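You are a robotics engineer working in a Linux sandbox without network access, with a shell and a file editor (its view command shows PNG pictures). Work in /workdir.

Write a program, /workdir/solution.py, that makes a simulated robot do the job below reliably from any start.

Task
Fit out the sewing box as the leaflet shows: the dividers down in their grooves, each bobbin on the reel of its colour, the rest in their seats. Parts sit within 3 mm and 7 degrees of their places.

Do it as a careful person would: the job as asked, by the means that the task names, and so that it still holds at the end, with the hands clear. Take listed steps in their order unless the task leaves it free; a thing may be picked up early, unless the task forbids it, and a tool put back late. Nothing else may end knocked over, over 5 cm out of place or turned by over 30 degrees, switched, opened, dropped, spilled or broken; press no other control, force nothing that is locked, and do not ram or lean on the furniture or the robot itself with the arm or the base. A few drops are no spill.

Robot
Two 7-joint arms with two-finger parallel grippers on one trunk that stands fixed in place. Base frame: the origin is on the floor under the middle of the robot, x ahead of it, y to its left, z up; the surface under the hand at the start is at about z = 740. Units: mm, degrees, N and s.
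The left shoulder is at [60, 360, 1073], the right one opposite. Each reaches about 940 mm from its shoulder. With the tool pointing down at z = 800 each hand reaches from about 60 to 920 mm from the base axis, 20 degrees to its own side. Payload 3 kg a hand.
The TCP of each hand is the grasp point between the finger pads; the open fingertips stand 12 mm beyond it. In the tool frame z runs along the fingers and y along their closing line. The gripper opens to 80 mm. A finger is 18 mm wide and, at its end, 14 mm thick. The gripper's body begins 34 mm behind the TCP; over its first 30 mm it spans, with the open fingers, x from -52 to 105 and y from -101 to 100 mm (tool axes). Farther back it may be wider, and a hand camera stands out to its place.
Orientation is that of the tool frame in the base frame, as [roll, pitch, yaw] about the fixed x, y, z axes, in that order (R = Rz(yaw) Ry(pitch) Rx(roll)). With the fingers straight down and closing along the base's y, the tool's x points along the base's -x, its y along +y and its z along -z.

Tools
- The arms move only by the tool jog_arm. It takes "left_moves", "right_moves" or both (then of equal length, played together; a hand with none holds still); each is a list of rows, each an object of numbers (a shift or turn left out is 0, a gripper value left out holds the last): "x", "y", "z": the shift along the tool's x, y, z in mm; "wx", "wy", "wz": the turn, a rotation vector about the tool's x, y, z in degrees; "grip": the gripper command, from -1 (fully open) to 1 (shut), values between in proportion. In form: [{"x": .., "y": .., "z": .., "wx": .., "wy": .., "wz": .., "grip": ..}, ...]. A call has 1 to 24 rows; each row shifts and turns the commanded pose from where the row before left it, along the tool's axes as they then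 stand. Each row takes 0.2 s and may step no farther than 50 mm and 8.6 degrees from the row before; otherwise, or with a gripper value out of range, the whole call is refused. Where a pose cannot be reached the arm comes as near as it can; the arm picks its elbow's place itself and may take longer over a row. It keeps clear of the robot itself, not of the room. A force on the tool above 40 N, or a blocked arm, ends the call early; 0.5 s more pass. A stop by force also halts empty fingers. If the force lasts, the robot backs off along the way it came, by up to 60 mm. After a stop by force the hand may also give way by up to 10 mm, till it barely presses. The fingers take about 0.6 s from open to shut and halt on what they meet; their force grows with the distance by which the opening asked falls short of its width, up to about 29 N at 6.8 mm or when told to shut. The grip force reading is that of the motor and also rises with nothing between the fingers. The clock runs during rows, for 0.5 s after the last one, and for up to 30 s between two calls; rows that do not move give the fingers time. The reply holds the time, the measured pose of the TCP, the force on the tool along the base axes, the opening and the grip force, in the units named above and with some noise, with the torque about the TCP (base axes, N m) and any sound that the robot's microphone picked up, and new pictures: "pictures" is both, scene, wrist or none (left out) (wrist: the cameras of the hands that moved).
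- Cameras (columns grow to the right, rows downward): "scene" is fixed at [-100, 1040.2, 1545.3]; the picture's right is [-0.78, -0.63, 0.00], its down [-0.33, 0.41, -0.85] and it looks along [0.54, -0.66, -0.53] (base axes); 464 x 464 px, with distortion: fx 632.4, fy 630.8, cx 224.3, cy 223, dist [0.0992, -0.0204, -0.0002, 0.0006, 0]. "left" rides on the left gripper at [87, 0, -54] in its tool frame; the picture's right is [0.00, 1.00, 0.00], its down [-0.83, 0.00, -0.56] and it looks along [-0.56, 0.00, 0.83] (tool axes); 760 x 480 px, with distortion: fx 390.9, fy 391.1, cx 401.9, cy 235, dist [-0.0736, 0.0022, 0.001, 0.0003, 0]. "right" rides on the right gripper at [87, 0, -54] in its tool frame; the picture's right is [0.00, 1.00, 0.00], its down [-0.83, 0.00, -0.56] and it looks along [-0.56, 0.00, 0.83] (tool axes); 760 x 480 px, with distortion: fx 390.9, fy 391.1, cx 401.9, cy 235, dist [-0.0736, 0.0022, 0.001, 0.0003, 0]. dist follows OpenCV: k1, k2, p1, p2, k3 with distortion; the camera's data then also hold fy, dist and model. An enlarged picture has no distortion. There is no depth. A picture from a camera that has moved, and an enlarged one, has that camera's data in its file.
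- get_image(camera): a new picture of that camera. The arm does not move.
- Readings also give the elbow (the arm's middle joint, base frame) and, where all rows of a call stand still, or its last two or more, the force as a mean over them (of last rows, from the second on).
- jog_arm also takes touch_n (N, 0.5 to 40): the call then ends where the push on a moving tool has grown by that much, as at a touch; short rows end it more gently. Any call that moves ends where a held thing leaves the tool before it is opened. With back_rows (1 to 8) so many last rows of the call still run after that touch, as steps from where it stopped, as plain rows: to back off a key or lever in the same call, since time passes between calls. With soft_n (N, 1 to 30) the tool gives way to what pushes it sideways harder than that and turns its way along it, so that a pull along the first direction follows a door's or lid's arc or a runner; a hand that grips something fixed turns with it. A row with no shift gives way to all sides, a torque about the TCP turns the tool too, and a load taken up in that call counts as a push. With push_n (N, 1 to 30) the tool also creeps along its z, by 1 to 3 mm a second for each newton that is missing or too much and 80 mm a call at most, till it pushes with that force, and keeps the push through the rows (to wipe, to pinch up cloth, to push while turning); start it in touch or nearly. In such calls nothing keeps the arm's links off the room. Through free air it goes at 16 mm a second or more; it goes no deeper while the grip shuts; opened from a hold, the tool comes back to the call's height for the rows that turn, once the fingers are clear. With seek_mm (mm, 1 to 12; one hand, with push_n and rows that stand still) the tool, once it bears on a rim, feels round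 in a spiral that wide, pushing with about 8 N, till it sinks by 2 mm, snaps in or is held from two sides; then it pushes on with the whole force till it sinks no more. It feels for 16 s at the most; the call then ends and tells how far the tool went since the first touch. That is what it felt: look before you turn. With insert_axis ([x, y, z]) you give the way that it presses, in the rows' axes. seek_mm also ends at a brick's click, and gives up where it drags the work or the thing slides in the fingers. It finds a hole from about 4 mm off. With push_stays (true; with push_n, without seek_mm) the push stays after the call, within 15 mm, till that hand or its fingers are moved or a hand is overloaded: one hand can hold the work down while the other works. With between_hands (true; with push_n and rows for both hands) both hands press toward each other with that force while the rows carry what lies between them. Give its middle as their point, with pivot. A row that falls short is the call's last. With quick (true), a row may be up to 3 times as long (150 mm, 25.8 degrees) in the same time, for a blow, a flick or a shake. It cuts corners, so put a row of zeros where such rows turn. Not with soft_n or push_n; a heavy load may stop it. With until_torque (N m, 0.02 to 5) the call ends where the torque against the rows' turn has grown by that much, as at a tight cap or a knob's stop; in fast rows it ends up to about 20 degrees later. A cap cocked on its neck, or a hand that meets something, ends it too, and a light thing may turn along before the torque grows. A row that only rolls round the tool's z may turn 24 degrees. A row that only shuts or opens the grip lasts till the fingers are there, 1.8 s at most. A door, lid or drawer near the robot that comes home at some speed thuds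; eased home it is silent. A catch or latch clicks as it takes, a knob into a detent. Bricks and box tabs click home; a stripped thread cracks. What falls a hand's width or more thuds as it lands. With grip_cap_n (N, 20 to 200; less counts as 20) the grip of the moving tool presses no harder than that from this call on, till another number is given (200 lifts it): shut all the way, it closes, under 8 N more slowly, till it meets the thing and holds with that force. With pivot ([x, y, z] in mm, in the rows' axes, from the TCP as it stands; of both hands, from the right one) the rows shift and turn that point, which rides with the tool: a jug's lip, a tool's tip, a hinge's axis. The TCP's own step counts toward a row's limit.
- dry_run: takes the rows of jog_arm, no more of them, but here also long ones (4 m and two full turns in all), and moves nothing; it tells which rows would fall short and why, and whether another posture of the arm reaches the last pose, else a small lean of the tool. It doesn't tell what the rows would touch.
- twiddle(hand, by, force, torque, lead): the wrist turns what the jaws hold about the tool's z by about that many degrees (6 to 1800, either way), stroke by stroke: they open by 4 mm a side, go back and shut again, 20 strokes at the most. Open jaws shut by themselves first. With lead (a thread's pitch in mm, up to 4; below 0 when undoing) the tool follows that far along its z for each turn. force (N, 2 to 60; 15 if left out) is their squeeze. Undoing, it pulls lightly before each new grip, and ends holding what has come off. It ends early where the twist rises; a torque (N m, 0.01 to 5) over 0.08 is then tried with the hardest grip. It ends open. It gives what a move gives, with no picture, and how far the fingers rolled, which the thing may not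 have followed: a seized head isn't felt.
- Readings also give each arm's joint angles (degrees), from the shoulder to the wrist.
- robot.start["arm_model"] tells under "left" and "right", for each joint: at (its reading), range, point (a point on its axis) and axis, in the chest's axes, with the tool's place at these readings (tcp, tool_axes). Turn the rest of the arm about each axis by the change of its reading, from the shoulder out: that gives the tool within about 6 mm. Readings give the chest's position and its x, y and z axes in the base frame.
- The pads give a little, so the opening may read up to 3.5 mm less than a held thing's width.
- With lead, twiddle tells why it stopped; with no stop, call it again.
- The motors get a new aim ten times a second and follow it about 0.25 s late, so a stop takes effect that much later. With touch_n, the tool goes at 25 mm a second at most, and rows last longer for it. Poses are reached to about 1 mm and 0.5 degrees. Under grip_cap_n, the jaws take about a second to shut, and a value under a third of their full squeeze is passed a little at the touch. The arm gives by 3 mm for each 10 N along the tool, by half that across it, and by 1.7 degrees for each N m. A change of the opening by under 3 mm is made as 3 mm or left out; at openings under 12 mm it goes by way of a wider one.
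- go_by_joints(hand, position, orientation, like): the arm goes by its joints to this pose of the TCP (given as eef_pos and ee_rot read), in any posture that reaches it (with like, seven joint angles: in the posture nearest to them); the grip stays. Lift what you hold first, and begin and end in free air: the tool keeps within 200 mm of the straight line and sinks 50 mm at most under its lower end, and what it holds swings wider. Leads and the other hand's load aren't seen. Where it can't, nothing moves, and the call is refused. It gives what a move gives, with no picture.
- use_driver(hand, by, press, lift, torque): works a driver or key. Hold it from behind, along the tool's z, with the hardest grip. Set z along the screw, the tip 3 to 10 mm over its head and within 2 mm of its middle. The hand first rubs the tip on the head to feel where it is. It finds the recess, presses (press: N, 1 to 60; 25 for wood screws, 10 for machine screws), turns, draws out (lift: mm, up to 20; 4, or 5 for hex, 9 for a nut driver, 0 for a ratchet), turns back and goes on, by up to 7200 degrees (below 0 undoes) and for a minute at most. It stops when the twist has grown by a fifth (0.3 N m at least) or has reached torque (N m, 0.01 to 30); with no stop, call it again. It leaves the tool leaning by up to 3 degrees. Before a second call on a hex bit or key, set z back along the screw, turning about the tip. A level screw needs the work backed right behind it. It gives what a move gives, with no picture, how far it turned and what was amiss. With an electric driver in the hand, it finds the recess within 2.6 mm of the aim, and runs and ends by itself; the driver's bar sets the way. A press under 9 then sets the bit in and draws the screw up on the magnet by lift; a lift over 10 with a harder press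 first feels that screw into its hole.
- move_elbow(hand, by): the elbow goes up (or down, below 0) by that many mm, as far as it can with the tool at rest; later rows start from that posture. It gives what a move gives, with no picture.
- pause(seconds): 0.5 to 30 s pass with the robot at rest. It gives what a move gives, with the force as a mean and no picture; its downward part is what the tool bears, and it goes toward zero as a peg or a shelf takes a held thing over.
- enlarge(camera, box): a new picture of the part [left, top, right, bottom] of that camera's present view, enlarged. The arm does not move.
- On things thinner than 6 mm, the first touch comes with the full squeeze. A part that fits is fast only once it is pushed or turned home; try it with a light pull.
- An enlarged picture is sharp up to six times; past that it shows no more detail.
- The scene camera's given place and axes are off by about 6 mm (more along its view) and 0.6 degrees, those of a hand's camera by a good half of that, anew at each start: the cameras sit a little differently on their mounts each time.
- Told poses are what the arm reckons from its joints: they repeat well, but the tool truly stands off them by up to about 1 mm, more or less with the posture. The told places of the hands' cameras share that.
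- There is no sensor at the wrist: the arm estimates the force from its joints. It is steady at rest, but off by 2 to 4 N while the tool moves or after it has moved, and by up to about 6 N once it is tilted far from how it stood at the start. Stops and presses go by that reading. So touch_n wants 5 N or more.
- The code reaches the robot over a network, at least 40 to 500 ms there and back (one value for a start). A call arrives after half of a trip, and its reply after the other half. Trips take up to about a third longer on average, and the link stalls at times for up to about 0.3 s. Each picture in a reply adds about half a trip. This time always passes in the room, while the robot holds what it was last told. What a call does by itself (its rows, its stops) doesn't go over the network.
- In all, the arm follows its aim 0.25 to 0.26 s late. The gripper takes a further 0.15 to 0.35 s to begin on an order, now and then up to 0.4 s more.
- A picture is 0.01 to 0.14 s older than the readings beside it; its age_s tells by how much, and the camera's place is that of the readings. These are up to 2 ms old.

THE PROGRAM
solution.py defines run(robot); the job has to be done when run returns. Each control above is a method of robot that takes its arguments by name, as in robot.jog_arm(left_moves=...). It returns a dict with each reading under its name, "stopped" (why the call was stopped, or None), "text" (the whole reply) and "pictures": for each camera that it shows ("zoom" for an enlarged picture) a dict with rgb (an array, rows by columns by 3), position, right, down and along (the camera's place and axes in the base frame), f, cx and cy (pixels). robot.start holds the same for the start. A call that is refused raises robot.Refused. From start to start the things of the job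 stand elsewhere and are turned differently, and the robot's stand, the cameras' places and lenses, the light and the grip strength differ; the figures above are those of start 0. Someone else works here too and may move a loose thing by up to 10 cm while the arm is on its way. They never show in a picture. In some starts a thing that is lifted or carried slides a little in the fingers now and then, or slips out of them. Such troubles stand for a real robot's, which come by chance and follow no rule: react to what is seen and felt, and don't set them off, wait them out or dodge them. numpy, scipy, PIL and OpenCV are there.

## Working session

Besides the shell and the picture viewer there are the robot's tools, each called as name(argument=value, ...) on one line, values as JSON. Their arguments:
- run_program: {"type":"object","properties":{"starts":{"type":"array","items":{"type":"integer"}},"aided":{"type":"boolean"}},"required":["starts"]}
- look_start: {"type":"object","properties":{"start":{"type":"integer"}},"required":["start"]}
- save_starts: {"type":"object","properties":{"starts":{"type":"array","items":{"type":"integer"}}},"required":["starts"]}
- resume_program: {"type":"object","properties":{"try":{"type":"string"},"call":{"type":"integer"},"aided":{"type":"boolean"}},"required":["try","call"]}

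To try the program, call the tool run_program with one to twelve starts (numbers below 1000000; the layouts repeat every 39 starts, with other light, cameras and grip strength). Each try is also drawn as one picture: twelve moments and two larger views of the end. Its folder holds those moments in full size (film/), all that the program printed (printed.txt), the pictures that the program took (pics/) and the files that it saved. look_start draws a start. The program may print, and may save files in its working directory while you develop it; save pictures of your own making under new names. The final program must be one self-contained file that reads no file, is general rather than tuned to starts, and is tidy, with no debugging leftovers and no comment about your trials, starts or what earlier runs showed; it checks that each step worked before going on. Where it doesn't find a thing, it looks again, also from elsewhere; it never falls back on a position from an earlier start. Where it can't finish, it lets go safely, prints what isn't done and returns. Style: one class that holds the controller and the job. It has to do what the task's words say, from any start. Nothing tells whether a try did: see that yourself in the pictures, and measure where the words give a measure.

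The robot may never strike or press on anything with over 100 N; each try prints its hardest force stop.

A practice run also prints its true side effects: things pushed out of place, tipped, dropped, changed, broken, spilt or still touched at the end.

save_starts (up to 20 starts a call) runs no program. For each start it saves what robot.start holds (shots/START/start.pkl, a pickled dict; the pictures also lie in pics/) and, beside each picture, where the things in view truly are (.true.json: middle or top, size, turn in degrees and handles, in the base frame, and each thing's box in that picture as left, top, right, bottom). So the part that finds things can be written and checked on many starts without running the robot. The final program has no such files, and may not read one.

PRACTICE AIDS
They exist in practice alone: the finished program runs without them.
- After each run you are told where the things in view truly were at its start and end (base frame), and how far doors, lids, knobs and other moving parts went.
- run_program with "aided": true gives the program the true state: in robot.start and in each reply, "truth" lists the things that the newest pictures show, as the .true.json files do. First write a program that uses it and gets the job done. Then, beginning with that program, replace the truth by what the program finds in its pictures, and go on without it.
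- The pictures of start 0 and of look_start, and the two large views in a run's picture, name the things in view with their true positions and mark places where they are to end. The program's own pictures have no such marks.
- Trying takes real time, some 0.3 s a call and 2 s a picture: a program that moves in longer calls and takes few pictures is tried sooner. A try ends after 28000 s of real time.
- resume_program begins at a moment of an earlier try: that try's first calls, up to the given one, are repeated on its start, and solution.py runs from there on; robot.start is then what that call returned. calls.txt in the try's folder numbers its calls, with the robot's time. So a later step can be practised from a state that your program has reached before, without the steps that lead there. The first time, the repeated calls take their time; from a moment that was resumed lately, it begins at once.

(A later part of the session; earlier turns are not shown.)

```bash
cd /workdir && cat src/b_see.py
```

```text
    # ---------------------------------------------------------------- pictures

    @staticmethod
    def make_palette():
        """The nearest colour's label for each point of a grid over the log colour ratios."""
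        grid = np.moveaxis(np.mgrid[-128:128, -128:128], 0, -1) / 64
        gaps = []
        for start, end in np.array(list(COLOURS.values())):
            share = np.clip((grid - start) @ (end - start) / np.sum((end - start) ** 2), 0, 1)
            gaps.append(np.linalg.norm(grid - start - share[..., None] * (end - start), axis=-1))
        return np.argmin(gaps, axis=0).astype(np.uint8)

    @staticmethod
    def camera_frame(picture):
        left, _, right = np.linalg.svd(np.array([picture[k] for k in ("right", "down", "along")]).T)
        out = np.eye(4)
        out[:3, :3], out[:3, 3] = left @ right, picture["position"]
        return out

    def make_view(self, hand, picture):
        """A hand camera's picture with the tool's frame and a colour label for each pixel."""
        tool = self.camera_frame(picture) @ np.linalg.inv(self.told_mount[hand])
        tool[:3, 3] = self.read[hand + "_eef_pos"]
        rgb = picture["rgb"].astype(np.float32)
        view = SimpleNamespace(hand=hand, tool=tool, opening=self.read[hand + "_width"],
                               image=cv2.GaussianBlur(rgb, (0, 0), 0.6),
                               focal=np.array([picture["f"], picture.get("fy", picture["f"])]),
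                               centre=np.array([picture["cx"], picture["cy"]]),
                               dist=np.array(picture.get("dist", np.zeros(5)), float))
        logs = np.log(cv2.GaussianBlur(rgb, (0, 0), 1.0) + 4)
        ratios = logs[..., ::2] - logs[..., 1:2]
        spots = np.array(list(product(range(300, 850, 10), range(-380, 550, 10), [TABLE])))
        pixels = self.project(view, spots[self.visible(view, spots)])
        seen = self.sample(ratios, pixels)
        known = self.table_colour[hand] if hand in self.table_colour else np.median(seen, axis=0)
        bare = np.linalg.norm(seen - known, axis=1) < 0.09
        self.table_colour[hand] = np.median(seen[bare], axis=0) if bare.sum() > 300 else known
        tint = ratios - self.table_colour[hand]
        cell = np.clip(np.rint(tint * 64) + 128, 0, 255).astype(int)
        view.labels = self.palette[cell[..., 0], cell[..., 1]]
        if bare.any():
            shaded = logs[..., 1] < np.median(self.sample(logs[..., 1], pixels[bare]))
            faint = (view.labels == LABEL["blue"]) & (np.linalg.norm(tint, axis=-1) < 0.15)
            view.labels[shaded & faint] = LABEL["table"]
        return view

    def camera(self, view):
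        return view.tool @ self.mount[view.hand]

    def project(self, view, points):
        camera = self.camera(view)
        local = (points - camera[:3, 3]) @ camera[:3, :3]
        x, y = np.moveaxis(local[..., :2] / np.maximum(local[..., 2:], 1), -1, 0)
        k1, k2, p1, p2, k3 = view.dist
        r2 = np.minimum(x * x + y * y, 3)
        gain = 1 + r2 * (k1 + r2 * (k2 + r2 * k3))
        bent = (x * gain + 2 * p1 * x * y + p2 * (r2 + 2 * x * x),
                y * gain + 2 * p2 * x * y + p1 * (r2 + 2 * y * y))
        return np.stack(bent, -1) * view.focal + view.centre

    def on_level(self, view, pixel, z):
        """Where the pixel's ray meets the height z."""
        flat = cv2.undistortPoints(((pixel - view.centre) / view.focal).reshape(1, 1, 2), np.eye(3), view.dist)
        camera = self.camera(view)
        ray = camera[:3, :3] @ np.r_[flat.ravel(), 1]
        return camera[:3, 3] + ray * (z - camera[2, 3]) / min(ray[2], -1e-3)

    def visible(self, view, points):
        """Which points lie in the picture and not behind a finger."""
        pixels = self.project(view, points)
        inside = np.all((pixels > 4) & (pixels < np.array(view.image.shape[1::-1]) - 5), axis=-1)
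        eye = self.mount[view.hand][:3, 3]
        ray = (points - view.tool[:3, 3]) @ view.tool[:3, :3] - eye
        ahead = np.maximum(-ray[..., 0], 1e-6)
        low = eye[2] + ray[..., 2] * (eye[0] - 9) / ahead < 15
        aside = np.abs(eye[1] + ray[..., 1] * np.minimum(1, (eye[0] + 9) / ahead)) > view.opening / 2 - 0.5
        return inside & ~(low & aside)

    @staticmethod
    def sample(image, pixels):
        index = np.clip(np.rint(pixels).astype(int), 0, np.array(image.shape[1::-1]) - 1)
        return image[index[..., 1], index[..., 0]]

    def top_view(self, views, z, colours, fewest=1):
        """A map of the level z: in what share of the views each cell shows one of the colours."""
        cells = self.map_cells(z)
        hits, looks = np.zeros((2, *cells.shape[:2]), np.float32)
        for view in views:
            seen = self.visible(view, cells)
            labels = self.sample(view.labels, self.project(view, cells))
            hits += seen & np.isin(labels, [LABEL[colour] for colour in colours])
            looks += seen
        return hits / np.maximum(looks, fewest)

    @staticmethod
    def map_cells(z):
        x, y = np.meshgrid(*map(np.arange, MAP_LOW, MAP_HIGH, (MAP_STEP,) * 2), indexing="ij")
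        return np.stack([x, y, np.full_like(x, z)], -1)

    def footprint(self, frame, half):
        return np.all(np.abs(self.carry(np.linalg.inv(frame), self.map_cells(TABLE))[..., :2]) < half, axis=-1)

    def best_match(self, layers, z):
        """The level frame whose patches score best. A layer is (map, patches); a patch is
        a weight and the half sizes of two rectangles about the origin, between which it lies."""
        span = np.arange(-66, 67) * MAP_STEP
        best = (-np.inf, None)
        for yaw in np.arange(0, 180, 1.5):
            own = np.abs(np.stack(np.meshgrid(span, span, indexing="ij"), -1) @ self.frame(0, (yaw, 0, 0))[:2, :2])
            score = 0
            for image, patches in layers:
                kernel = 0
                for weight, outer, inner in patches:
                    patch = np.all(own < outer, -1) & ~np.all(own < inner, -1)
                    kernel = kernel + weight * patch / patch.sum()
                score = score + cv2.filter2D(image, -1, kernel, borderType=cv2.BORDER_CONSTANT)
            cell = np.unravel_index(np.argmax(score), score.shape)
            if score[cell] > best[0]:
                best = (score[cell], self.frame(np.r_[MAP_LOW + np.array(cell) * MAP_STEP, z], (yaw, 0, 0)))
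        return best

    # ---------------------------------------------------------------- fitting edges

    @staticmethod
    def line(start, end, contrast, spacing=7):
        """Edge points as rows of place, direction and the change of colour across the edge."""
        start, end = np.array(start, float), np.array(end, float)
        length = np.linalg.norm(end - start)
        share = np.linspace(0, 1, max(int(length / spacing), 5) + 2)[1:-1, None]
        rest = np.tile(np.r_[(end - start) / length, contrast], (len(share), 1))
        return np.c_[start + share * (end - start), rest]

    def edge_normals(self, view, points, directions):
        pixels = self.project(view, points)
        along = self.project(view, points + 0.05 * directions) - pixels
        along /= np.linalg.norm(along, axis=1, keepdims=True) + 1e-12
        return pixels, along, np.c_[-along[:, 1], along[:, 0]]

    def match_edges(self, view, frame, edges, reach):
        """Look for each edge within so many pixels; an edge without a given change of colour
        takes the one between both ends of its search. Returns points, pixels, normals, hits."""
        edges = edges[self.visible(view, self.carry(frame, edges[:, :3]))]
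        if not len(edges):
            return edges[:, :3], edges[:, :2], edges[:, :2], np.zeros(0, bool)
        pixels, along, normals = self.edge_normals(view, self.carry(frame, edges[:, :3]),
                                                   edges[:, 3:6] @ frame[:3, :3].T)
        offsets = np.arange(-reach - 1, reach + 1.1, 0.5)
        colours = 0
        for aside in (-1.5, 0, 1.5):
            spots = (pixels + aside * along)[:, None] + normals[:, None] * offsets[:, None]
            colours += cv2.remap(view.image, spots.astype(np.float32), None, cv2.INTER_LINEAR,
                                 borderMode=cv2.BORDER_REPLICATE) / 3
        change = colours[:, -1] - colours[:, 0]
        change -= 0.6 * change.mean(axis=1, keepdims=True)
        change /= np.linalg.norm(change, axis=1, keepdims=True) + 1e-6
        contrast = np.where(edges[:, 6:].any(axis=1, keepdims=True), edges[:, 6:], change)
        slope = np.einsum("ijk,ik->ij", colours[:, 2:] - colours[:, :-2], contrast)
        peak = np.argmax(slope[:, 1:-1], axis=1) + 1
        before, top, after = (slope[np.arange(len(peak)), peak + k] for k in (-1, 0, 1))
        shift = offsets[peak + 1] + 0.25 * (before - after) / np.minimum(before - 2 * top + after, -1e-6)
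        hits = (top >= np.maximum(before, after)) & (top > 2)
        return edges[:, :3], pixels + normals * np.where(hits, shift, 0)[:, None], normals, hits

    def align(self, views, edges_of, frame, spread, reaches, axes=np.eye(3), calibrate=False):
        """Move the frame, by about the spread along and about the axes, until its edges lie on
        those in the views. With calibrate, the camera's mount moves too and the finger pads
        count as edges. Returns the frame and the share of its edges that were met."""
        hand = views[0].hand
        mount = self.mount[hand]
        spread = np.r_[spread, calibrate * np.array([6, 6, 6, 1, 1, 1])].astype(float)
        free = np.flatnonzero(spread)
        step = np.zeros(12)

        def apply(step):
            self.mount[hand] = self.nudged(mount, step[6:])
            return self.nudged(frame, step[:6], axes)

        def misses(step):
            moved = apply(step)
            return np.concatenate([
                np.sum((self.project(view, self.carry(view.tool if pads else moved, points)) - pixels) * normals, 1)
                for view, pads, points, pixels, normals, _ in matches])

        for reach in reaches:
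            moved = apply(step)
            matches = []
            for view in views:
                eye = self.carry(np.linalg.inv(moved), self.camera(view)[:3, 3])
                matches.append((view, False, *self.match_edges(view, moved, edges_of(view, moved, eye), reach)))
                if calibrate:
                    wide = SimpleNamespace(**{**vars(view), "opening": np.inf})
                    matches.append((view, True, *self.match_edges(wide, view.tool, self.pad_edges(view), reach)))
            hits = np.concatenate([match[-1] for match in matches])
            for _ in range(3):
                miss = misses(step)
                slopes = np.stack([misses(step + 1e-3 * np.eye(12)[k]) - miss for k in free], 1) * 1e3
                weighted = slopes.T * hits / (1 + (4 * miss / reach) ** 2) / max(1, reach / 3)
                step[free] -= np.linalg.solve(weighted @ slopes + np.diag(spread[free] ** -2),
                                              weighted @ miss + step[free] / spread[free] ** 2)
        met = hits & (np.abs(misses(step)) < 1)
        return apply(step), met.sum() / max(len(met), 20)

    def pad_edges(self, view):
        lines = []
        for side, ends in product((1, -1), PAD_EDGES):
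            ends = (np.array(ends) + [0, view.opening / 2, 0]) * [1, side, 1]
            lines.append(self.line(*ends[::-side], (0.33, 0.33, 0.33)))
        return np.vstack(lines)

    def find_pads(self, views):
        """Shift the camera's mount to where the outlines of the dark finger pads show best."""
        shifts = np.array(list(product(range(-15, 16), repeat=3)))
        score = 0
        for view in views:
            edges, logs = self.pad_edges(view), np.log(view.image.mean(axis=2) + 4)
            _, _, normals = self.edge_normals(view, self.carry(view.tool, edges[:, :3]),
                                              edges[:, 3:6] @ view.tool[:3, :3].T)
            pixels = self.project(view, self.carry(view.tool, edges[:, :3] - shifts[:, None]))
            rise = self.sample(logs, pixels + 3 * normals) - self.sample(logs, pixels - 3 * normals)
            score += np.minimum(rise, 0.6).sum(axis=1)
        hand = views[0].hand
        self.mount[hand] = self.nudged(self.mount[hand], np.r_[shifts[np.argmax(score)], 0, 0, 0])

    def box_edges(self, view, frame, eye):
        """The box's outline, the edge of its floor and its bare pins, as seen from the eye."""
        lines = []
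        for axis, sign in product((0, 1), (1, -1)):
            out = sign * np.eye(3)[axis]
            along = np.cross(UP, out) * BOX_OUTER[1 - axis]
            outer, inner, eye_out = BOX_OUTER[axis], BOX_INNER[axis], eye @ out

            def rounded(centre, z, side):
                ray = np.array([centre - eye_out, z - eye[2]])
                ray *= side * BOX_ROUNDING / np.linalg.norm(ray)
                return out * (centre - ray[1]) + UP * (z + ray[0])

            rim = BOX_TOP - BOX_ROUNDING
            middle = rounded(outer - BOX_ROUNDING, BOX_UNDERSIDE + BOX_ROUNDING if eye_out > outer else rim, 1)
            lines.append(self.line(middle - along, middle + along, (-1, 0, 0.7)))
            middle = out * inner + UP * BOX_FLOOR if eye_out < inner else rounded(inner + BOX_ROUNDING, rim, -1)
            lines.append(self.line(middle - 0.87 * along, middle + 0.87 * along, (0.4, -1, 0)))
        taken = [part.seat[0, 3] for part in self.parts if part.done and part.entry == PIN_TOP]
        for x in set(PIN_X.values()) - set(taken):
            side = np.cross(UP, eye - (x, PIN_Y, 0))
            if np.linalg.norm(side) > 40:
                side *= PIN_RADIUS / np.linalg.norm(side)
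                low, high = np.array([(x, PIN_Y, 16), (x, PIN_Y, 60)])
                lines += [self.line(low + side, high + side, (-0.8, 0, 1)),
                          self.line(high - side, low - side, (-0.8, 0, 1))]
        return np.vstack(lines)

    def divider_edges(self, part, eye):
        """Those edges of the board that lie between a face in view and a hidden one."""
        half = np.array([part.length, DIVIDER_THICKNESS, DIVIDER_HEIGHT]) / 2
        middle = UP * half[2]
        lines = []
        for (a, b), (sign_a, sign_b) in product(((0, 1), (1, 2), (2, 0)), product((1, -1), repeat=2)):
            out_a, out_b = sign_a * np.eye(3)[a], sign_b * np.eye(3)[b]
            shows_a, shows_b = (eye - middle) @ out_a > half[a], (eye - middle) @ out_b > half[b]
            if shows_a != shows_b:
                along = np.cross(out_a, out_b) * half * (1 if shows_a else -1)
                centre = middle + (out_a + out_b) * half
                lines.append(self.line(centre - along, centre + along, (0, 0, 0), 4))
        for x, side in product((GROOVE_X, -GROOVE_X) * part.long, (1, -1)):
            if abs(eye[0] - x) > 0.3 * eye[2] > 2 * abs(eye[1]):
                lip = np.array([x + side * NOTCH_WIDTH / 2, 0, DIVIDER_HEIGHT - 1.2])
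                lines.append(self.line(lip - (0, 1.5 * side, 0), lip + (0, 1.5 * side, 0), (0.6, 0.6, 0.5)))
        return np.vstack(lines)

    def slide_to_marks(self, part, view, frame):
        """Shift a held divider's frame lengthwise to where its cross edges show best: both lips
        of the dark notch below the camera, or else the foot of its end against the box's floor."""
        side = np.sign((self.camera(view) - frame)[:3, 3] @ frame[:3, 0])
        if part.long:
            marks = [(GROOVE_X + lip * NOTCH_WIDTH / 2, DIVIDER_HEIGHT - 1.2, (-0.3 * lip, 0, lip)) for lip in (1, -1)]
        else:
            marks = [(part.length / 2, 0, (-1, 0, 1))]
        shifts = np.arange(-9, 9, 0.1)[:, None] * frame[:3, 0]
        logs, score = np.log(view.image + 4), 0
        for (x, z, contrast), y, beyond in product(marks, (-1, 0, 1), (-0.7, -0.3, 0.3, 0.7)):
            pixels = self.project(view, self.carry(frame, (side * (x + beyond), y, z)) + shifts)
            score += np.sign(beyond) * cv2.remap(logs, pixels[None].astype(np.float32), None, cv2.INTER_LINEAR)[0] @ contrast
        return self.nudged(frame, np.r_[shifts[np.argmax(score)], 0, 0, 0])

    def outline(self, part, view, frame):
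        """Indices of the part's points on its outline in the view, in order round it."""
        pixels = self.project(view, self.carry(frame, part.points))
        pixels -= pixels.mean(axis=0)
        pixels = pixels @ np.linalg.cholesky(np.linalg.inv(pixels.T @ pixels + np.eye(2)))
        sector = np.floor(np.arctan2(-pixels[:, 1], pixels[:, 0]) * 30 / np.pi)
        order = np.lexsort((np.sum(pixels ** 2, axis=1), sector))
        return order[np.r_[np.diff(sector[order]) > 0, True]]

    def part_edges(self, part):
        def edges_of(view, frame, eye):
            if not part.round:
                return self.divider_edges(part, eye)
            points = part.points[self.outline(part, view, frame)]
            return np.c_[points, np.roll(points, -1, 0) - np.roll(points, 1, 0), np.zeros_like(points)]
        return edges_of

    # ---------------------------------------------------------------- finding things

    def facing(self, part, view, frame):
        """How much of the view each of the part's points takes up."""
        eye = self.carry(np.linalg.inv(frame), self.camera(view)[:3, 3])
        return np.maximum(np.sum(part.normals * (eye - part.points), axis=1), 0)

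    def likeness(self, part, frame, views):
        """Near 1 where the views show the part's colours within its outline and not around it."""
        total = weight = 0
        points = self.carry(frame, part.points)
        for view in views:
            area = self.facing(part, view, frame)[::5]
            seen = area * self.visible(view, points[::5]) / area.sum()
            if seen.sum() < 0.3:
                continue
            right = self.sample(view.labels, self.project(view, points[::5])) == part.labels[::5]
            rim = self.outline(part, view, frame)
            pixels, _, normals = self.edge_normals(view, points[rim], points[np.roll(rim, -1)] - points[np.roll(rim, 1)])
            band = pixels + normals * np.array([2.5, 5])[:, None, None]
            spilt = (self.sample(view.labels, band) == part.labels[rim]) & self.visible(view, points[rim])
            total += seen @ right - seen.sum() * spilt.mean()
            weight += seen.sum()
        return total / max(weight, 0.8)

    def climb(self, part, frame, views, steps, axes=np.eye(3)):
        """Shift and turn the frame by ever smaller steps as long as the likeness grows."""
        best = self.likeness(part, frame, views)
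        moves = [sign * row for row in np.diag(steps) if row.any() for sign in (1, -1)]
        for size in (1, 0.5, 0.25):
            for _ in range(8):
                trials = [self.nudged(frame, size * move, axes, part.middle) for move in moves]
                scores = [self.likeness(part, trial, views) for trial in trials]
                if max(scores) <= best:
                    break
                best, frame = max(scores), trials[np.argmax(scores)]
        return best, frame

    def guesses(self, part, view, stances):
        """Frames in the given stances that would put the part on a blob of its colour."""
        mask = cv2.morphologyEx((view.labels == part.colour).astype(np.uint8), cv2.MORPH_OPEN, np.ones((3, 3)))
        _, _, stats, centres = cv2.connectedComponentsWithStats(mask)
        own = part.labels == part.colour
        for centre, stance in product(centres[1:][stats[1:, cv2.CC_STAT_AREA] > 25], stances):
            frame = stance.copy()
            middle = self.carry(frame, part.points[own].mean(axis=0))
            for _ in range(2):
                frame[:2, 3] += (self.on_level(view, centre, middle[2]) - middle)[:2]
                area = self.facing(part, view, frame) * own + 1e-9
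                middle = self.carry(frame, area @ part.points / area.sum())
            if abs(frame[1, 3]) < 520 and self.sample(self.table.T, (frame[:2, 3] - MAP_LOW) / MAP_STEP):
                yield frame

    def best_guess(self, part, scored, views, steps):
        """Improve the best few of the scored frames; returns the best likeness and its frame."""
        chosen = []
        for score, frame in sorted(scored, key=lambda item: -item[0]):
            if score > 0.15 and len(chosen) < 6 and all(np.abs(frame - other).max() > 0.9 and (
                    np.linalg.norm(frame - other) > 10 or frame[:3, 2] @ other[:3, 2] < 0.5) for other in chosen):
                chosen.append(frame)
        return max((self.climb(part, frame, views, steps) for frame in chosen),
                   key=lambda item: item[0], default=(0, None))

    def without_bigger(self, part, views):
        """The views with those bigger parts blanked out that share the part's colour."""
        views = [SimpleNamespace(**{**vars(view), "labels": view.labels.copy()}) for view in views]
        for view, other in product(views, self.parts):
            if other.frame is not None and other.middle[2] > part.middle[2] and part.colour in other.labels:
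                pixels = self.project(view, self.carry(other.frame, other.hull))
                outline = cv2.convexHull(np.rint(np.clip(pixels, -999, 1999)).astype(np.int32))
                cv2.fillConvexPoly(view.labels, outline, LABEL["table"])
                cv2.polylines(view.labels, [outline], True, LABEL["table"], 5)
        return views

    def find_round(self, part, views):
        """The likeness and frame of a round part that stands on the table."""
        scored = [(self.likeness(part, frame, [view]), frame) for view in views
                  for frame in self.guesses(part, view, [self.frame((0, 0, TABLE))])]
        return self.best_guess(part, scored, views, (4, 4, 0, 0, 0, 0))

    def find_fallen_round(self, part, views):
        """The likeness and frame of a round part that may lie anyhow and on anything."""
        stances = []
        for angles, level in product([(0, 0, 0), (0, 180, 0), *product(range(0, 360, 45), [90], [0])], (0, 14, 30, 50)):
            stances.append(self.frame(0, angles))
            stances[-1][2, 3] = TABLE + level - self.carry(stances[-1], part.hull)[:, 2].min()
        scored = [(self.likeness(part, frame, views), frame) for view in views for frame in self.guesses(part, view, stances)]
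        score, frame = self.best_guess(part, scored, views, (3, 3, 3, 12, 12, 12))
        if frame is not None and part.either_way and self.tilt(frame) > 90:
            frame = self.turned(part, frame, (180, 0, 0))
        return score, frame

    def find_dividers(self, parts, views):
        """Find dividers that stand on edge by the streaks of their top edges."""
        top = TABLE + RACK_SLOT + DIVIDER_HEIGHT
        free = (cv2.erode(self.table.astype(np.uint8), np.ones((13, 13))) > 0) & ~self.footprint(self.box, BOX_OUTER)
        streaks = self.top_view(views, top - 3, ["wood"]) ** 2 * free
        for part in parts:
            half = part.length / 2
            patches = ((1, (half, 2), (0, 0)), (-0.6, (half, 16), (999, 7)), (-0.4, (half + 25, 2), (half + 5, 999)))
            score, frame = self.best_match([(streaks, patches)], top - DIVIDER_HEIGHT)
            part.frame = frame if score > 0.3 else None
            streaks[self.footprint(frame, (half + 10, 10))] = 0

    def find_fallen_divider(self, part, views):
        """The likeness and frame of a divider that may lie anyhow. It is sought where all views
        agree on wood; its notches tell its top from its foot."""
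        levels = TABLE + np.arange(2, 82, 5)
        solid = np.array([self.top_view(views, z, ["wood"], 2.5) for z in levels]) ** 3
        for other in self.parts:
            if not other.round and other is not part and other.frame is not None:
                solid[levels < other.frame[2, 3] + DIVIDER_HEIGHT + 12] *= ~self.footprint(other.frame, (other.length / 2 + 6, 8))
        half = part.length / 2
        patches = ((0.7, (half, 2), (0, 0)), (0.3, (half, 12), (0, 0)), (-0.3, (half + 25, 4), (half + 5, 999)))
        _, level = self.best_match([(solid.max(axis=0) * self.table, patches)], 0)
        line = np.linspace(-half, half, 40)[:, None] * [1, 0, 0]

        def filled(frame):
            points = self.carry(frame, line)
            cells = np.rint(np.c_[(points[:, 2] - levels[0]) / 5, (points[:, :2] - MAP_LOW) / MAP_STEP]).astype(int)
            return np.sum(solid[tuple(np.clip(cells, 0, np.array(solid.shape) - 1).T)] * (cells[:, 0] >= 0))

        axis = max((level @ self.frame(UP * z, (0, pitch, 0)) for z in levels for pitch in range(-30, 31, 2)), key=filled)
        starts = [axis @ self.frame(0, (0, 0, roll)) for roll in (0, 45, 90, 135)] + [level @ self.frame(UP * levels[0], (0, 0, 90))]
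        fits = []
        for frame in starts:
            frame = frame @ self.frame(-part.middle)
            for reaches in ((12, 8, 5), (4, 3, 2)):
                frame = self.climb(part, frame, views, (6, 4, 4, 16, 2, 2), frame[:3, :3])[1]
                frame = self.align(views, self.part_edges(part), frame, (3, 2, 2, 4, 1, 1), reaches, frame[:3, :3])[0]
            fits.append((self.likeness(part, frame, views), frame))
        score, frame = max(fits, key=lambda item: item[0])
        notches = np.array(list(product((GROOVE_X, -GROOVE_X), [0], range(16, 25)) if part.long else product([0], [0], range(2, 11))))

        def blocked(frame):
            points = self.carry(frame, notches)
            return sum(np.sum(self.sample(view.labels, self.project(view, points)) == LABEL["wood"]) for view in views)

        flipped = self.turned(part, frame, (180, 0, 0))
        return score, min((frame, flipped), key=lambda frame: blocked(frame) - 3 * frame[2, 2])

    def find_box(self, views):
        """Find the box by its dark rim round a pale floor; its rings tell which way it faces."""
        rim = self.top_view(views, TABLE + BOX_TOP - 5, ["walnut"])
        floor = self.top_view(views, TABLE + BOX_FLOOR, ["pale"])
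        score, frame = self.best_match([(rim, [(1, (142, 87), (129, 74))]), (floor, [(1, (120, 65), (0, 0))])], TABLE)
        if score < 0.7:
            return None
        frame, _ = self.align(views, self.box_edges, frame, (20, 20, 0, 0, 0, 5), (10, 6, 4))
        rings = np.vstack([self.ring(x, y, radius - 1.5 + more, top - 1) for x, y, radius, top in HOLDERS.values()
                           if radius > 20 for more in (-3, 0, 3)])

        def brass(frame):
            points = self.carry(frame, rings)
            return sum(np.sum(np.isin(self.sample(view.labels, self.project(view, points)),
                                      (LABEL["wood"], LABEL["yellow"])) & self.visible(view, points)) for view in views)

        return max((frame, frame @ self.frame(0, (180, 0, 0))), key=brass)

    def map_table(self, views):
        """Note where the table is, and how much bare room it has at each spot."""
        bare = (self.top_view(views, TABLE, ["table"]) > 0.3) | self.footprint(self.box, np.add(BOX_OUTER, 15))
        bare = cv2.morphologyEx(bare.astype(np.uint8), cv2.MORPH_OPEN, np.ones((5, 5)))
        _, pieces, stats, _ = cv2.connectedComponentsWithStats(bare)
        bare = (pieces == 1 + np.argmax(stats[1:, cv2.CC_STAT_AREA])).astype(np.uint8)
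        self.table = cv2.morphologyEx(np.pad(bare, 61), cv2.MORPH_CLOSE, np.ones((61, 61)))[61:-61, 61:-61] > 0
        self.room = MAP_STEP * cv2.distanceTransform(np.pad(bare, 1), cv2.DIST_L2, 5)[1:-1, 1:-1]
        self.map_surroundings()

    def map_surroundings(self):
        """Outline all that lies beside and behind the table as an obstacle that rises steeply.
        What stands at the back, such as the leaflet, has sheer sides and a wall behind it."""
        x = self.map_cells(TABLE)[..., 0]
        depth = MAP_STEP * cv2.distanceTransform((~self.table).astype(np.uint8), cv2.DIST_L2, 5)
        front = np.maximum.accumulate(x * self.table, axis=0)
        depth = np.maximum(depth, cv2.dilate((x - front) * (front > 650), np.ones((1, 5))))
        depth[x > front.max()] = np.inf
        depth[(front == 0) & self.table.any(axis=0)] = 0
        outlines = []
        for level in range(0, 300, 15):
            solid = (STEEPNESS * depth > level).astype(np.uint8)
            cells = np.vstack(cv2.findContours(solid, cv2.RETR_LIST, cv2.CHAIN_APPROX_NONE)[0])[::4, 0, ::-1]
            outlines.append(np.c_[MAP_LOW + MAP_STEP * cells, np.full(len(cells), TABLE + level)])
        self.clutter = np.vstack(outlines)

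    def map_rack(self, views):
        """Note the dark wood round the dividers as a low obstacle."""
        near = [self.footprint(part.frame, (60, 22)) for part in self.parts if not part.round and part.frame is not None]
        rack = (self.top_view(views, TABLE + RACK_TOP, ["walnut"]) > 0.4) & np.any(near, axis=0)
        self.clutter = np.vstack([self.clutter, self.map_cells(TABLE + RACK_TOP)[::2, ::2][rack[::2, ::2]]])
```

```bash
cd /workdir && cat src/c_move.py
```

```text
    # ---------------------------------------------------------------- moving

    def measured(self, hand):
        """The hand's pose as read, with its yaw counted on from the aim."""
        tool = Rotation.from_euler("xyz", self.read[hand + "_ee_rot"], degrees=True).as_matrix()
        angles = self.angles(tool @ DOWN)
        angles[0] += 360 * round((self.aim[hand][3] - angles[0]) / 360)
        return np.r_[self.read[hand + "_eef_pos"], angles]

    def load(self, hand):
        return self.held if self.held and self.held.hand == hand else None

    def held_frame(self):
        return self.tool(self.measured(self.held.hand)) @ self.held.grasp

    @staticmethod
    def raised(pose, by):
        return pose + np.r_[0, 0, by, 0, 0, 0]

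    @staticmethod
    def between(start, end, pace=45):
        """The poses after the start on a straight way to the end, one for each row."""
        change = end - start
        count = max(np.linalg.norm(change[:3]) / pace, np.abs(change[3:]).sum() / 8.4)
        return list(np.linspace(start, end, int(count) + 2)[1:])

    def jog(self, hand, poses, opening=None, look=False, pressing=False, **options):
        """Run through the poses. Returns whether the hand got to the last one."""
        while poses:
            batch, poses = poses[:24], poses[24:]
            rows = []
            for start, end in zip([self.aim[hand]] + batch, batch):
                step = np.linalg.inv(self.tool(start)) @ self.tool(end)
                turn = Rotation.from_matrix(step[:3, :3]).as_rotvec(degrees=True)
                rows.append(dict(zip(("x", "y", "z", "wx", "wy", "wz"), np.r_[step[:3, 3], turn].tolist())))
            if opening is not None:
                rows[0]["grip"] = float(np.clip(1 - opening / 40, -1, 1))
            if look and not poses:
                options["pictures"] = "wrist"
            self.read.update(self.robot.jog_arm(**{hand + "_moves": rows}, **options))
            self.aim[hand] = batch[-1]
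            error = self.measured(hand) - self.aim[hand]
            arrived = not self.read["stopped"] and np.abs(error).max() < 8
            if not (arrived and pressing):
                self.aim[hand] = self.aim[hand] + error * (0.25 if arrived and np.abs(error).max() < 1.5 else 1)
            if self.load(hand) and self.read[hand + "_width"] < max(self.held.width - 7, 0.6):
                self.held.part.frame = self.frame(np.r_[self.aim[hand][:2], TABLE - 50])
                self.held = None
                raise RuntimeError("it slipped out of the fingers")
            if not arrived:
                return False
        return True

    def go(self, hand, *legs, **options):
        """Go through free air, with a short halt after each leg: a pose or a list of poses."""
        poses = [self.aim[hand]]
        for leg in legs:
            for pose in np.atleast_2d(leg):
                poses += self.between(poses[-1], pose)
            poses.append(poses[-1])
        if not self.jog(hand, poses[1:], **options):
            raise RuntimeError(f"the {hand} hand did not get through: {self.read['stopped'] or 'it fell short'}")

    def feel(self, hand, pose, pace, force):
        """Go toward the pose until the hand meets something. Returns whether it did."""
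        return not self.jog(hand, self.between(self.aim[hand], pose, pace), touch_n=force)

    def travel(self, hand, goal, **options):
        """Rise, cross over everything and come down at the goal; an idle hand waits aside."""
        other = "left" if hand == "right" else "right"
        if not self.load(other) and np.abs(self.aim[other] - PARK[other]).max() > 20 and np.any(goal != PARK[hand]):
            self.travel(other, np.array(PARK[other], float))
        start = self.aim[hand]
        legs = []
        if np.linalg.norm((goal - start)[:2]) > 15 or np.abs(goal - start)[3:].max() > 6:
            load = self.load(hand)
            hanging = 12
            if load:
                lowest = min(self.carry(self.tool(pose) @ load.grasp, load.part.hull)[:, 2].min() - pose[2] for pose in (start, goal))
                hanging = max(hanging, (3 if load.part.round else 10) - lowest)
            obstacles = self.obstacles(load and load.part)
            for z in TABLE + PIN_TOP + hanging + np.arange(12, 300, 20):
                ends = [self.raised(pose, max(z - pose[2], 0)) for pose in (start, goal)]
                legs = [ends[0], [self.drawn_in(hand, pose) for pose in self.between(*ends, 35)] + ends[1:]]
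                if all(self.clearance(pose, 80, obstacles) > 12 for pose in legs[1]):
                    break
        self.go(hand, *legs, goal, **options)

    def untwist(self):
        """Bring an arm that has worked itself into an odd posture back to a plain one, aside."""
        for hand in SHOULDER:
            if abs(self.read[hand + "_joint angles"][2]) > 60:
                with suppress(RuntimeError):
                    self.travel(hand, np.array(PARK[hand], float))
                self.jog(hand, self.between(self.aim[hand], self.raised(self.aim[hand], PARK[hand][2] - self.aim[hand][2])))
                self.read.update(self.robot.go_by_joints(hand=hand, position=PARK[hand][:3], orientation=(180, 0, 180),
                                                         like=self.robot.start[hand + "_joint angles"]))
                self.aim[hand] = np.array(PARK[hand], float)
                self.aim[hand] = self.measured(hand)

    def drawn_in(self, hand, pose):
        """The pose, moved toward the shoulder until it is in easy reach."""
        inward = (SHOULDER[hand] - pose[:3]) * [1, 1, 0]
        while self.spare_reach(hand, pose) < 12:
            pose = pose + np.r_[3 * inward / np.linalg.norm(inward), 0, 0, 0]
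        return pose

    def look(self, hand, pose, **options):
        self.travel(hand, pose, look=True, **options)
        return self.make_view(hand, self.read["pictures"][hand])

    def look_at(self, hand, target, distance, slant=25, turn=0):
        """A view of the target from the shoulder's side, more slanted where the reach is short."""
        yaw = self.heading(target - SHOULDER[hand]) + turn
        ahead = np.degrees(np.arccos(self.mount[hand][2, 2]))
        for slant in (slant, slant + 10, slant + 20):
            pose = self.view_pose(hand, target, distance, yaw, ahead - slant)
            if self.spare_reach(hand, pose) > -60:
                break
        pose = self.drawn_in(hand, pose)
        obstacles = self.obstacles()
        while self.clearance(pose, 80, obstacles) < 25 and pose[2] < TABLE + 400:
            pose = self.raised(pose, 20)
        return self.look(hand, pose, opening=None if self.load(hand) else 80)

    def view_pose(self, hand, target, distance, yaw, pitch):
        pose = np.array([0, 0, 0, yaw, pitch, 0], float)
        pose[:3] = target - self.carry(self.tool(pose) @ self.mount[hand], UP * distance)
        return pose

    def grip(self, hand, opening):
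        self.jog(hand, [self.aim[hand]], opening=opening, pressing=True)
        return self.read[hand + "_width"]

    # ---------------------------------------------------------------- planning

    def spare_reach(self, hand, pose):
        """How much farther from the shoulder the wrist's centre could be."""
        along = self.tool(pose)[:3, 2]
        wrist = pose[:3] - 207 * along - SHOULDER[hand]
        across = wrist - along * (wrist @ along)
        return LONGEST_STRETCH - np.linalg.norm(wrist - 88 * across / np.linalg.norm(across))

    def yaws(self, hand, point, first=0, step=5):
        """The yaws in steps from the first that the wrist can turn to at the point."""
        low, high = self.heading(point - SHOULDER[hand]) + TWIST[hand]
        return first + step * np.arange(np.ceil((low - first) / step), (high - first) / step)

    def obstacles(self, without=None, near=None):
        """Points on all that the hand has to keep clear of."""
        clouds = [self.clutter]
        clouds += [self.carry(part.frame, part.hull) for part in self.parts
                   if part.frame is not None and part is not without]
        if self.box is not None:
            fittings = [self.ring(x, y, radius, top) for x, y, radius, top in HOLDERS.values()]
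            fittings += [self.ring(x, PIN_Y, PIN_RADIUS, PIN_TOP - z, 6) for x in PIN_X.values() for z in range(0, 50, 12)]
            for half, z in product((BOX_OUTER, BOX_INNER), (BOX_TOP, 26, 14)):
                corners = np.c_[np.array([(1, 1), (-1, 1), (-1, -1), (1, -1)]) * half, np.full(4, z)]
                fittings += map(np.linspace, corners, np.roll(corners, 1, 0), (40, 70, 40, 70))
            clouds.append(self.carry(self.box, np.vstack(fittings)))
        cloud = np.vstack(clouds)
        return cloud if near is None else cloud[np.linalg.norm(cloud[:, :2] - near[:2], axis=1) < 220]

    def clearance(self, pose, opening, obstacles):
        """The least gap between the hand and the obstacles or the table; below 0 they overlap."""
        tool = self.tool(pose)
        x, y, z = ((obstacles - pose[:3]) @ tool[:3, :3]).T
        blocks = np.vstack([HAND_BLOCKS, np.add(FINGER_BLOCKS, [0, 0, opening / 2, opening / 2, 0])])
        x0, x1, y0, y1, bottom = blocks.T[..., None]
        out = np.array([np.maximum(x0 - x, x - x1), np.maximum(np.where(y0, y0, -y1) - abs(y), abs(y) - y1), z - bottom])
        gaps = np.linalg.norm(np.maximum(out, 0), axis=0) + np.minimum(out.max(axis=0), 0)
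        rise = tool[2, :3]
        lowest = pose[2] + np.minimum(x0 * rise[0], x1 * rise[0]) - y1 * abs(rise[1]) + bottom * rise[2]
        return min(gaps.min(initial=99), 3 * (lowest.min() - TABLE))

    def leeway(self, hand, pose, opening, obstacles):
        """The clearance at the pose; less where the hand can barely reach it and rise from it,
        and less where something has gone wrong in a like pose."""
        spare = min(self.spare_reach(hand, pose), self.spare_reach(hand, self.raised(pose, 90)))
        if spare <= 0:
            return -np.inf
        mishaps = sum(np.abs(pose - other)[[0, 1, 3]].max() < 25 for other in self.mishaps)
        return min(self.clearance(pose, opening, obstacles), 1 + spare / 3, 2 / mishaps if mishaps else np.inf)

    def pose_for(self, part, grasp, target, yaw):
        """The pose near the yaw that brings the part, lying in the tool as the grasp says, to
        the target. A round part may be turned any way about its axis, a divider end for end."""
        if part.round:
            axis = DOWN @ grasp[:3, 2]
            angles = np.r_[yaw, np.degrees([-np.arcsin(axis[0]), np.arctan2(axis[1], axis[2])])]
            return np.r_[target[:3, 3] - self.carry(self.tool(np.r_[0, 0, 0, angles]), grasp[:3, 3]), angles]
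        wanted = self.tool(np.array([0, 0, 0, yaw, 0, 0]))
        tool = max((target @ self.frame(0, (flip, 0, 0)) @ np.linalg.inv(grasp) for flip in (0, 180)),
                   key=lambda tool: np.sum(tool[:3, :3] * wanted[:3, :3] * [1, 1, 9]))
        own, pitch, _ = self.angles(tool[:3, :3] @ DOWN)
        return np.r_[tool[:3, 3], own + 360 * round((yaw - own) / 360), pitch, 0]

    def plan(self, hand, part, grasp, target, opening, enough, step=5):
        """The best pose in reach for the part at the target, and its clearance."""
        obstacles = self.obstacles(part, near=target[:3, 3])
        outward = self.heading(target[:3, 3] - SHOULDER[hand])
        best = (-np.inf, -np.inf, None)
        for yaw in self.yaws(hand, target[:3, 3], self.heading(target[:, 0]), step if part.round else 180):
            pose = self.pose_for(part, grasp, target, yaw)
            gap = self.leeway(hand, pose, opening, obstacles)
            merit = min(gap, enough) - abs(yaw - outward) / 200
            if merit > best[0] and abs(pose[3] - yaw) < 45:
                best = (merit, gap, pose)
        return best[1:]

    @staticmethod
    def headroom(pitch):
        """How high over the ground the TCP has to stay for the fingertips to keep off it."""
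        return 2.5 + FINGERTIP * np.cos(np.radians(pitch)) + 9 * abs(np.sin(np.radians(pitch)))

    def plain_grasp(self, part, pitch=0):
        """The grasp from above on a part that stands; a short divider is held off its middle."""
        lift = max(part.hold, self.headroom(pitch))
        aside = 5 * (pitch > 40) if part.round else 0 if part.long else -20
        return np.linalg.inv(self.tool(np.array([aside, 0, lift, 0, pitch, 0])))

    def end_grasp(self, part):
        """The grasp by its edges on the end of a divider that lies flat."""
        return np.linalg.inv(self.tool(np.array([min(part.length / 2 - 11, 95), -11, DIVIDER_HEIGHT / 2, 0, 0, 90])))

    def opening_for(self, part, grasp):
        if part.round:
            return 14 + part.width + 2 * abs(grasp[1, 3])
        return 14 + np.ptp(self.carry(grasp, part.hull)[:, 1])

    def plan_standing(self, part):
        """The hand, pose and grasp for a part that stands: upright if it can be, and by a hand
        that can also seat it if there is one. Where the hand has no room right over a round
        part, it stays to one side, and one finger sweeps the part in."""
        best = (-np.inf, None)
        ways = product((0, 1, -1), (0, 10, 20, 30, 38, 46)) if part.round else [(0, 0)]
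        for (side, pitch), hand in product(ways, SHOULDER):
            cost = pitch / 10 + 4 * abs(side)
            if 5 - cost <= best[0]:
                continue
            centred = self.plain_grasp(part, pitch)
            grasp = self.frame((0, side * (64 - part.width) / 2, 0)) @ centred
            gap, pose = self.plan(hand, part, grasp, part.frame, self.opening_for(part, grasp), 7, 10)
            if gap > 0 and min(gap, 5) - cost > best[0]:
                direct = self.plan(hand, part, centred, self.box @ part.seat, part.width + 5, 4, 10)[0] > 0.5
                merit = min(gap, 5) - cost - 1.5 * (not direct)
                if merit > best[0] and (direct or part.round):
                    best = (merit, (hand, pose, grasp))
        return best[1]

    def plan_flat(self, part, frame):
        """The right hand's hold on the end of a divider that lies flat on the table."""
        gap, pose = self.plan("right", part, self.end_grasp(part), frame, DIVIDER_HEIGHT + 14, 7)
        return ("right", pose, self.end_grasp(part)) if gap > 0 else None

    def plan_passing(self, part):
        """The left hand's hold on a divider that the right hand holds up."""
        return "left", self.pose_for(part, self.plain_grasp(part), part.frame, 0), self.plain_grasp(part)

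    def round_rescues(self, part, hand):
        """Poses that lift a fallen round part, by its sides or its ends, each with its cost and
        the width between the pads. Those cost least from which it can be stood up at once."""
        hull, height = self.carry(part.frame, part.hull), 2 * part.middle[2]
        frames = [part.frame] + [self.turned(part, part.frame, (180, 0, 0))] * part.either_way
        for frame, yaw in product(frames, self.yaws(hand, part.frame[:3, 3], 0, 10)):
            level = self.frame(0, (yaw, 0, 0))[:3, :3]
            ahead, aside, up = frame[:3, 2] @ level
            endwise, width = abs(aside) > 0.93, max(np.ptp(hull @ level[:, 1]), part.width * (abs(aside) < 0.35))
            if abs(aside) > 0.35 and not endwise or width > 68:
                continue
            anchor = self.carry(frame, UP * max(height / 2, min(part.hold, height - 9) * (not endwise)))
            axis = self.carry(frame, np.arange(1, height)[:, None] * UP)
            for pitch, forward, back in product(range(-40, 41, 10), (0, 6, -6), (0, 8)):
                axes = self.frame(0, (yaw, pitch, 0))[:3, :3]
                point = anchor + axes @ (forward, 0, back)
                point[2] = max(point[2], hull[:, 2].min() + self.headroom(pitch), hull[:, 2].max() - 26)
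                if np.sum(np.all(np.abs(((axis - point) @ axes)[:, ::2] + (0, 2)) < 8, axis=1)) > 3:
                    righted = pitch + np.degrees(np.arctan2(-ahead, up)) + 360 * (up < -0.9 and ahead > 0)
                    cost = 7 if endwise else 4 * abs(aside) + abs(righted - np.clip(righted, -20, 55)) / 14
                    yield cost + abs(pitch) / 30 + (abs(forward) + back) / 7, np.r_[point, yaw, pitch, 0], width

    def divider_rescues(self, part, hand):
        """Poses that lift a fallen divider, by its faces or its edges, with cost and width."""
        frame, middle = part.frame, self.carry(part.frame, part.middle)
        for yaw, along in product(self.yaws(hand, middle, self.heading(frame[:, 0]), 180),
                                  np.arange(15 - part.length / 2, part.length / 2 - 14, 8)):
            angles = yaw, -np.degrees(np.arcsin(frame[2, 0])) * np.sign(np.cos(np.radians(yaw - self.heading(frame[:, 0])))), 0
            axes = self.frame(0, angles)[:3, :3]
            across, rise = np.abs(frame[:3, 2] @ axes[:, 1:]) * DIVIDER_HEIGHT / 2
            point = middle + along * frame[:3, 0]
            if across > 7.5:
                tip = np.maximum(point + (11 - rise) * axes[:, 2], (0, -np.inf, TABLE + 13))
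                yield abs(along) / 50 + rise / 4, np.r_[tip, angles], 2 * across + 2
            if rise > 7.5:
                yield abs(along) / 50 + across / 4, np.r_[point + (rise - 2) * axes[:, 2], angles], 2 * across + 4

    def plan_rescue(self, part):
        """The hand, pose and opening of the best hold on a fallen part, or None."""
        obstacles = self.obstacles(part, near=part.frame[:3, 3] if part.round else None)
        rescues = self.round_rescues if part.round else self.divider_rescues
        options = [(cost + (12 - slack) / 3, hand, pose, width, slack) for hand in SHOULDER
                   for cost, pose, width in rescues(part, hand) for slack in (12, 5)]
        best = (-np.inf, None)
        for cost, hand, pose, width, slack in sorted(options, key=lambda option: option[0]):
            gap = 5
            for by, more in ((1.5, slack), (20, slack), (1.5, -2)):
                if gap > 0 and gap - cost > best[0]:
                    gap = min(gap, self.leeway(hand, self.raised(pose, by), width + more, obstacles))
            if gap > 0 and gap - cost > best[0]:
                best = (gap - cost, (hand, pose, width + slack))
        return best[1]

    def plan_drag(self, part):
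        """The hand, pose and shift with which shut fingertips slide a part into the open."""
        obstacles = self.obstacles(part, near=part.frame[:3, 3] if part.round else None)
        points = self.carry(part.frame, part.hull)
        nearest = KDTree(obstacles[obstacles[:, 2] > points[:, 2].min() + 3, :2])

        def room(shift):
            gaps = [nearest.query((points + share * shift)[:, :2])[0] for share in np.linspace(0.1, 1, 10)]
            return np.mean(np.minimum(np.min(gaps, axis=1), 30)) - 50 * np.mean(np.less(gaps, 3))

        shift = max(np.vstack([self.ring(0, 0, distance, 0, 24) for distance in (15, 45)]), key=room)
        top = self.carry(part.frame, part.middle)
        top[2] = FINGERTIP + points[np.linalg.norm((points - top)[:, :2], axis=1) < 16, 2].max()
        options = []
        for hand, offset in product(SHOULDER, np.vstack([self.ring(0, 0, 4, 0, 8), self.ring(0, 0, 9, 0, 8)])):
            for yaw in self.yaws(hand, top, 0, 15):
                poses = [np.r_[top + offset + share * shift, yaw, 0, 0] for share in (0, 0.5, 1)]
                gap = min(self.leeway(hand, pose, 0, obstacles) for pose in poses)
                options.append((min(gap, 3) - np.linalg.norm(offset) / 5 - abs(yaw) / 400, hand, poses[0], shift))
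        merit, *plan = max(options, key=lambda option: option[0])
        if merit < -4:
            raise RuntimeError("no hand can get at it")
        return plan

    def resting_leans(self):
        """The hand's pitch and roll in which to let go of the held part on the table, best first:
        a round part upright, a divider flat or else so that it falls flat."""
        part, grasp = self.held.part, self.held.grasp
        if part.round:
            axis = DOWN @ grasp[:3, 2]
            upright = np.degrees(np.arctan2(-axis[0], axis[2])) * (abs(axis[1]) < 0.7)
            upright += 360 * (upright < -120)
            return [(pitch, 0) for pitch in np.clip(upright, -20, (72, 64, 56, 48))]
        pitch = np.degrees(np.arctan(grasp[2, 0] / grasp[0, 0]))
        return [(pitch, 0 if self.held.width > 12 else 22)]

    def plan_rest(self):
        """The pose in which to let go of the held part on a bare spot, and its frame then."""
        part, hand, grasp = self.held.part, self.held.hand, self.held.grasp
        obstacles = self.obstacles(part)
        nearest = KDTree(obstacles[:, :2])
        cells = self.map_cells(TABLE)[::8, ::8][self.room[::8, ::8] > 45]
        cells = cells[nearest.query(cells[:, :2])[0] > 50]
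        cost = np.linalg.norm(cells - self.aim[hand][:3], axis=1) + 0.5 * np.linalg.norm(cells - self.box[:3, 3], axis=1)
        for cell in cells[np.argsort(cost)]:
            if any(self.spare_reach(taker, np.r_[cell + 15 * UP, 0, 0, 0]) < 40 for taker in ("left", "right")[:2 - part.round]):
                continue
            for yaw in sorted(self.yaws(hand, cell, 0, 15), key=lambda yaw: abs(yaw - self.aim[hand][3])):
                options = []
                for index, lean in enumerate(self.resting_leans()):
                    points = self.carry(self.tool(np.r_[0, 0, 0, yaw, lean]) @ grasp, part.hull)
                    pose = np.r_[cell - np.r_[points.mean(axis=0)[:2], points[:, 2].min()], yaw, lean]
                    drop = max(0, 0.5 - self.clearance(pose, self.held.width + 8, obstacles[:0]) / 3)
                    options.append((drop + 3 * index, self.raised(pose, drop)))
                pose = min(options, key=lambda option: option[0])[1]
                frame = self.tool(pose) @ grasp
                points = self.carry(frame, part.hull)[:, :2]
                if (self.sample(self.room.T, (points - MAP_LOW) / MAP_STEP).min() > 15 and nearest.query(points)[0].min() > 22
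                        and self.leeway(hand, self.raised(pose, 2), self.held.width + 10, obstacles) > 5
                        and (part.round or self.held.width < 12 or self.plan_flat(part, frame))):
                    return pose, frame
        raise RuntimeError("there is no room to set it down")
```

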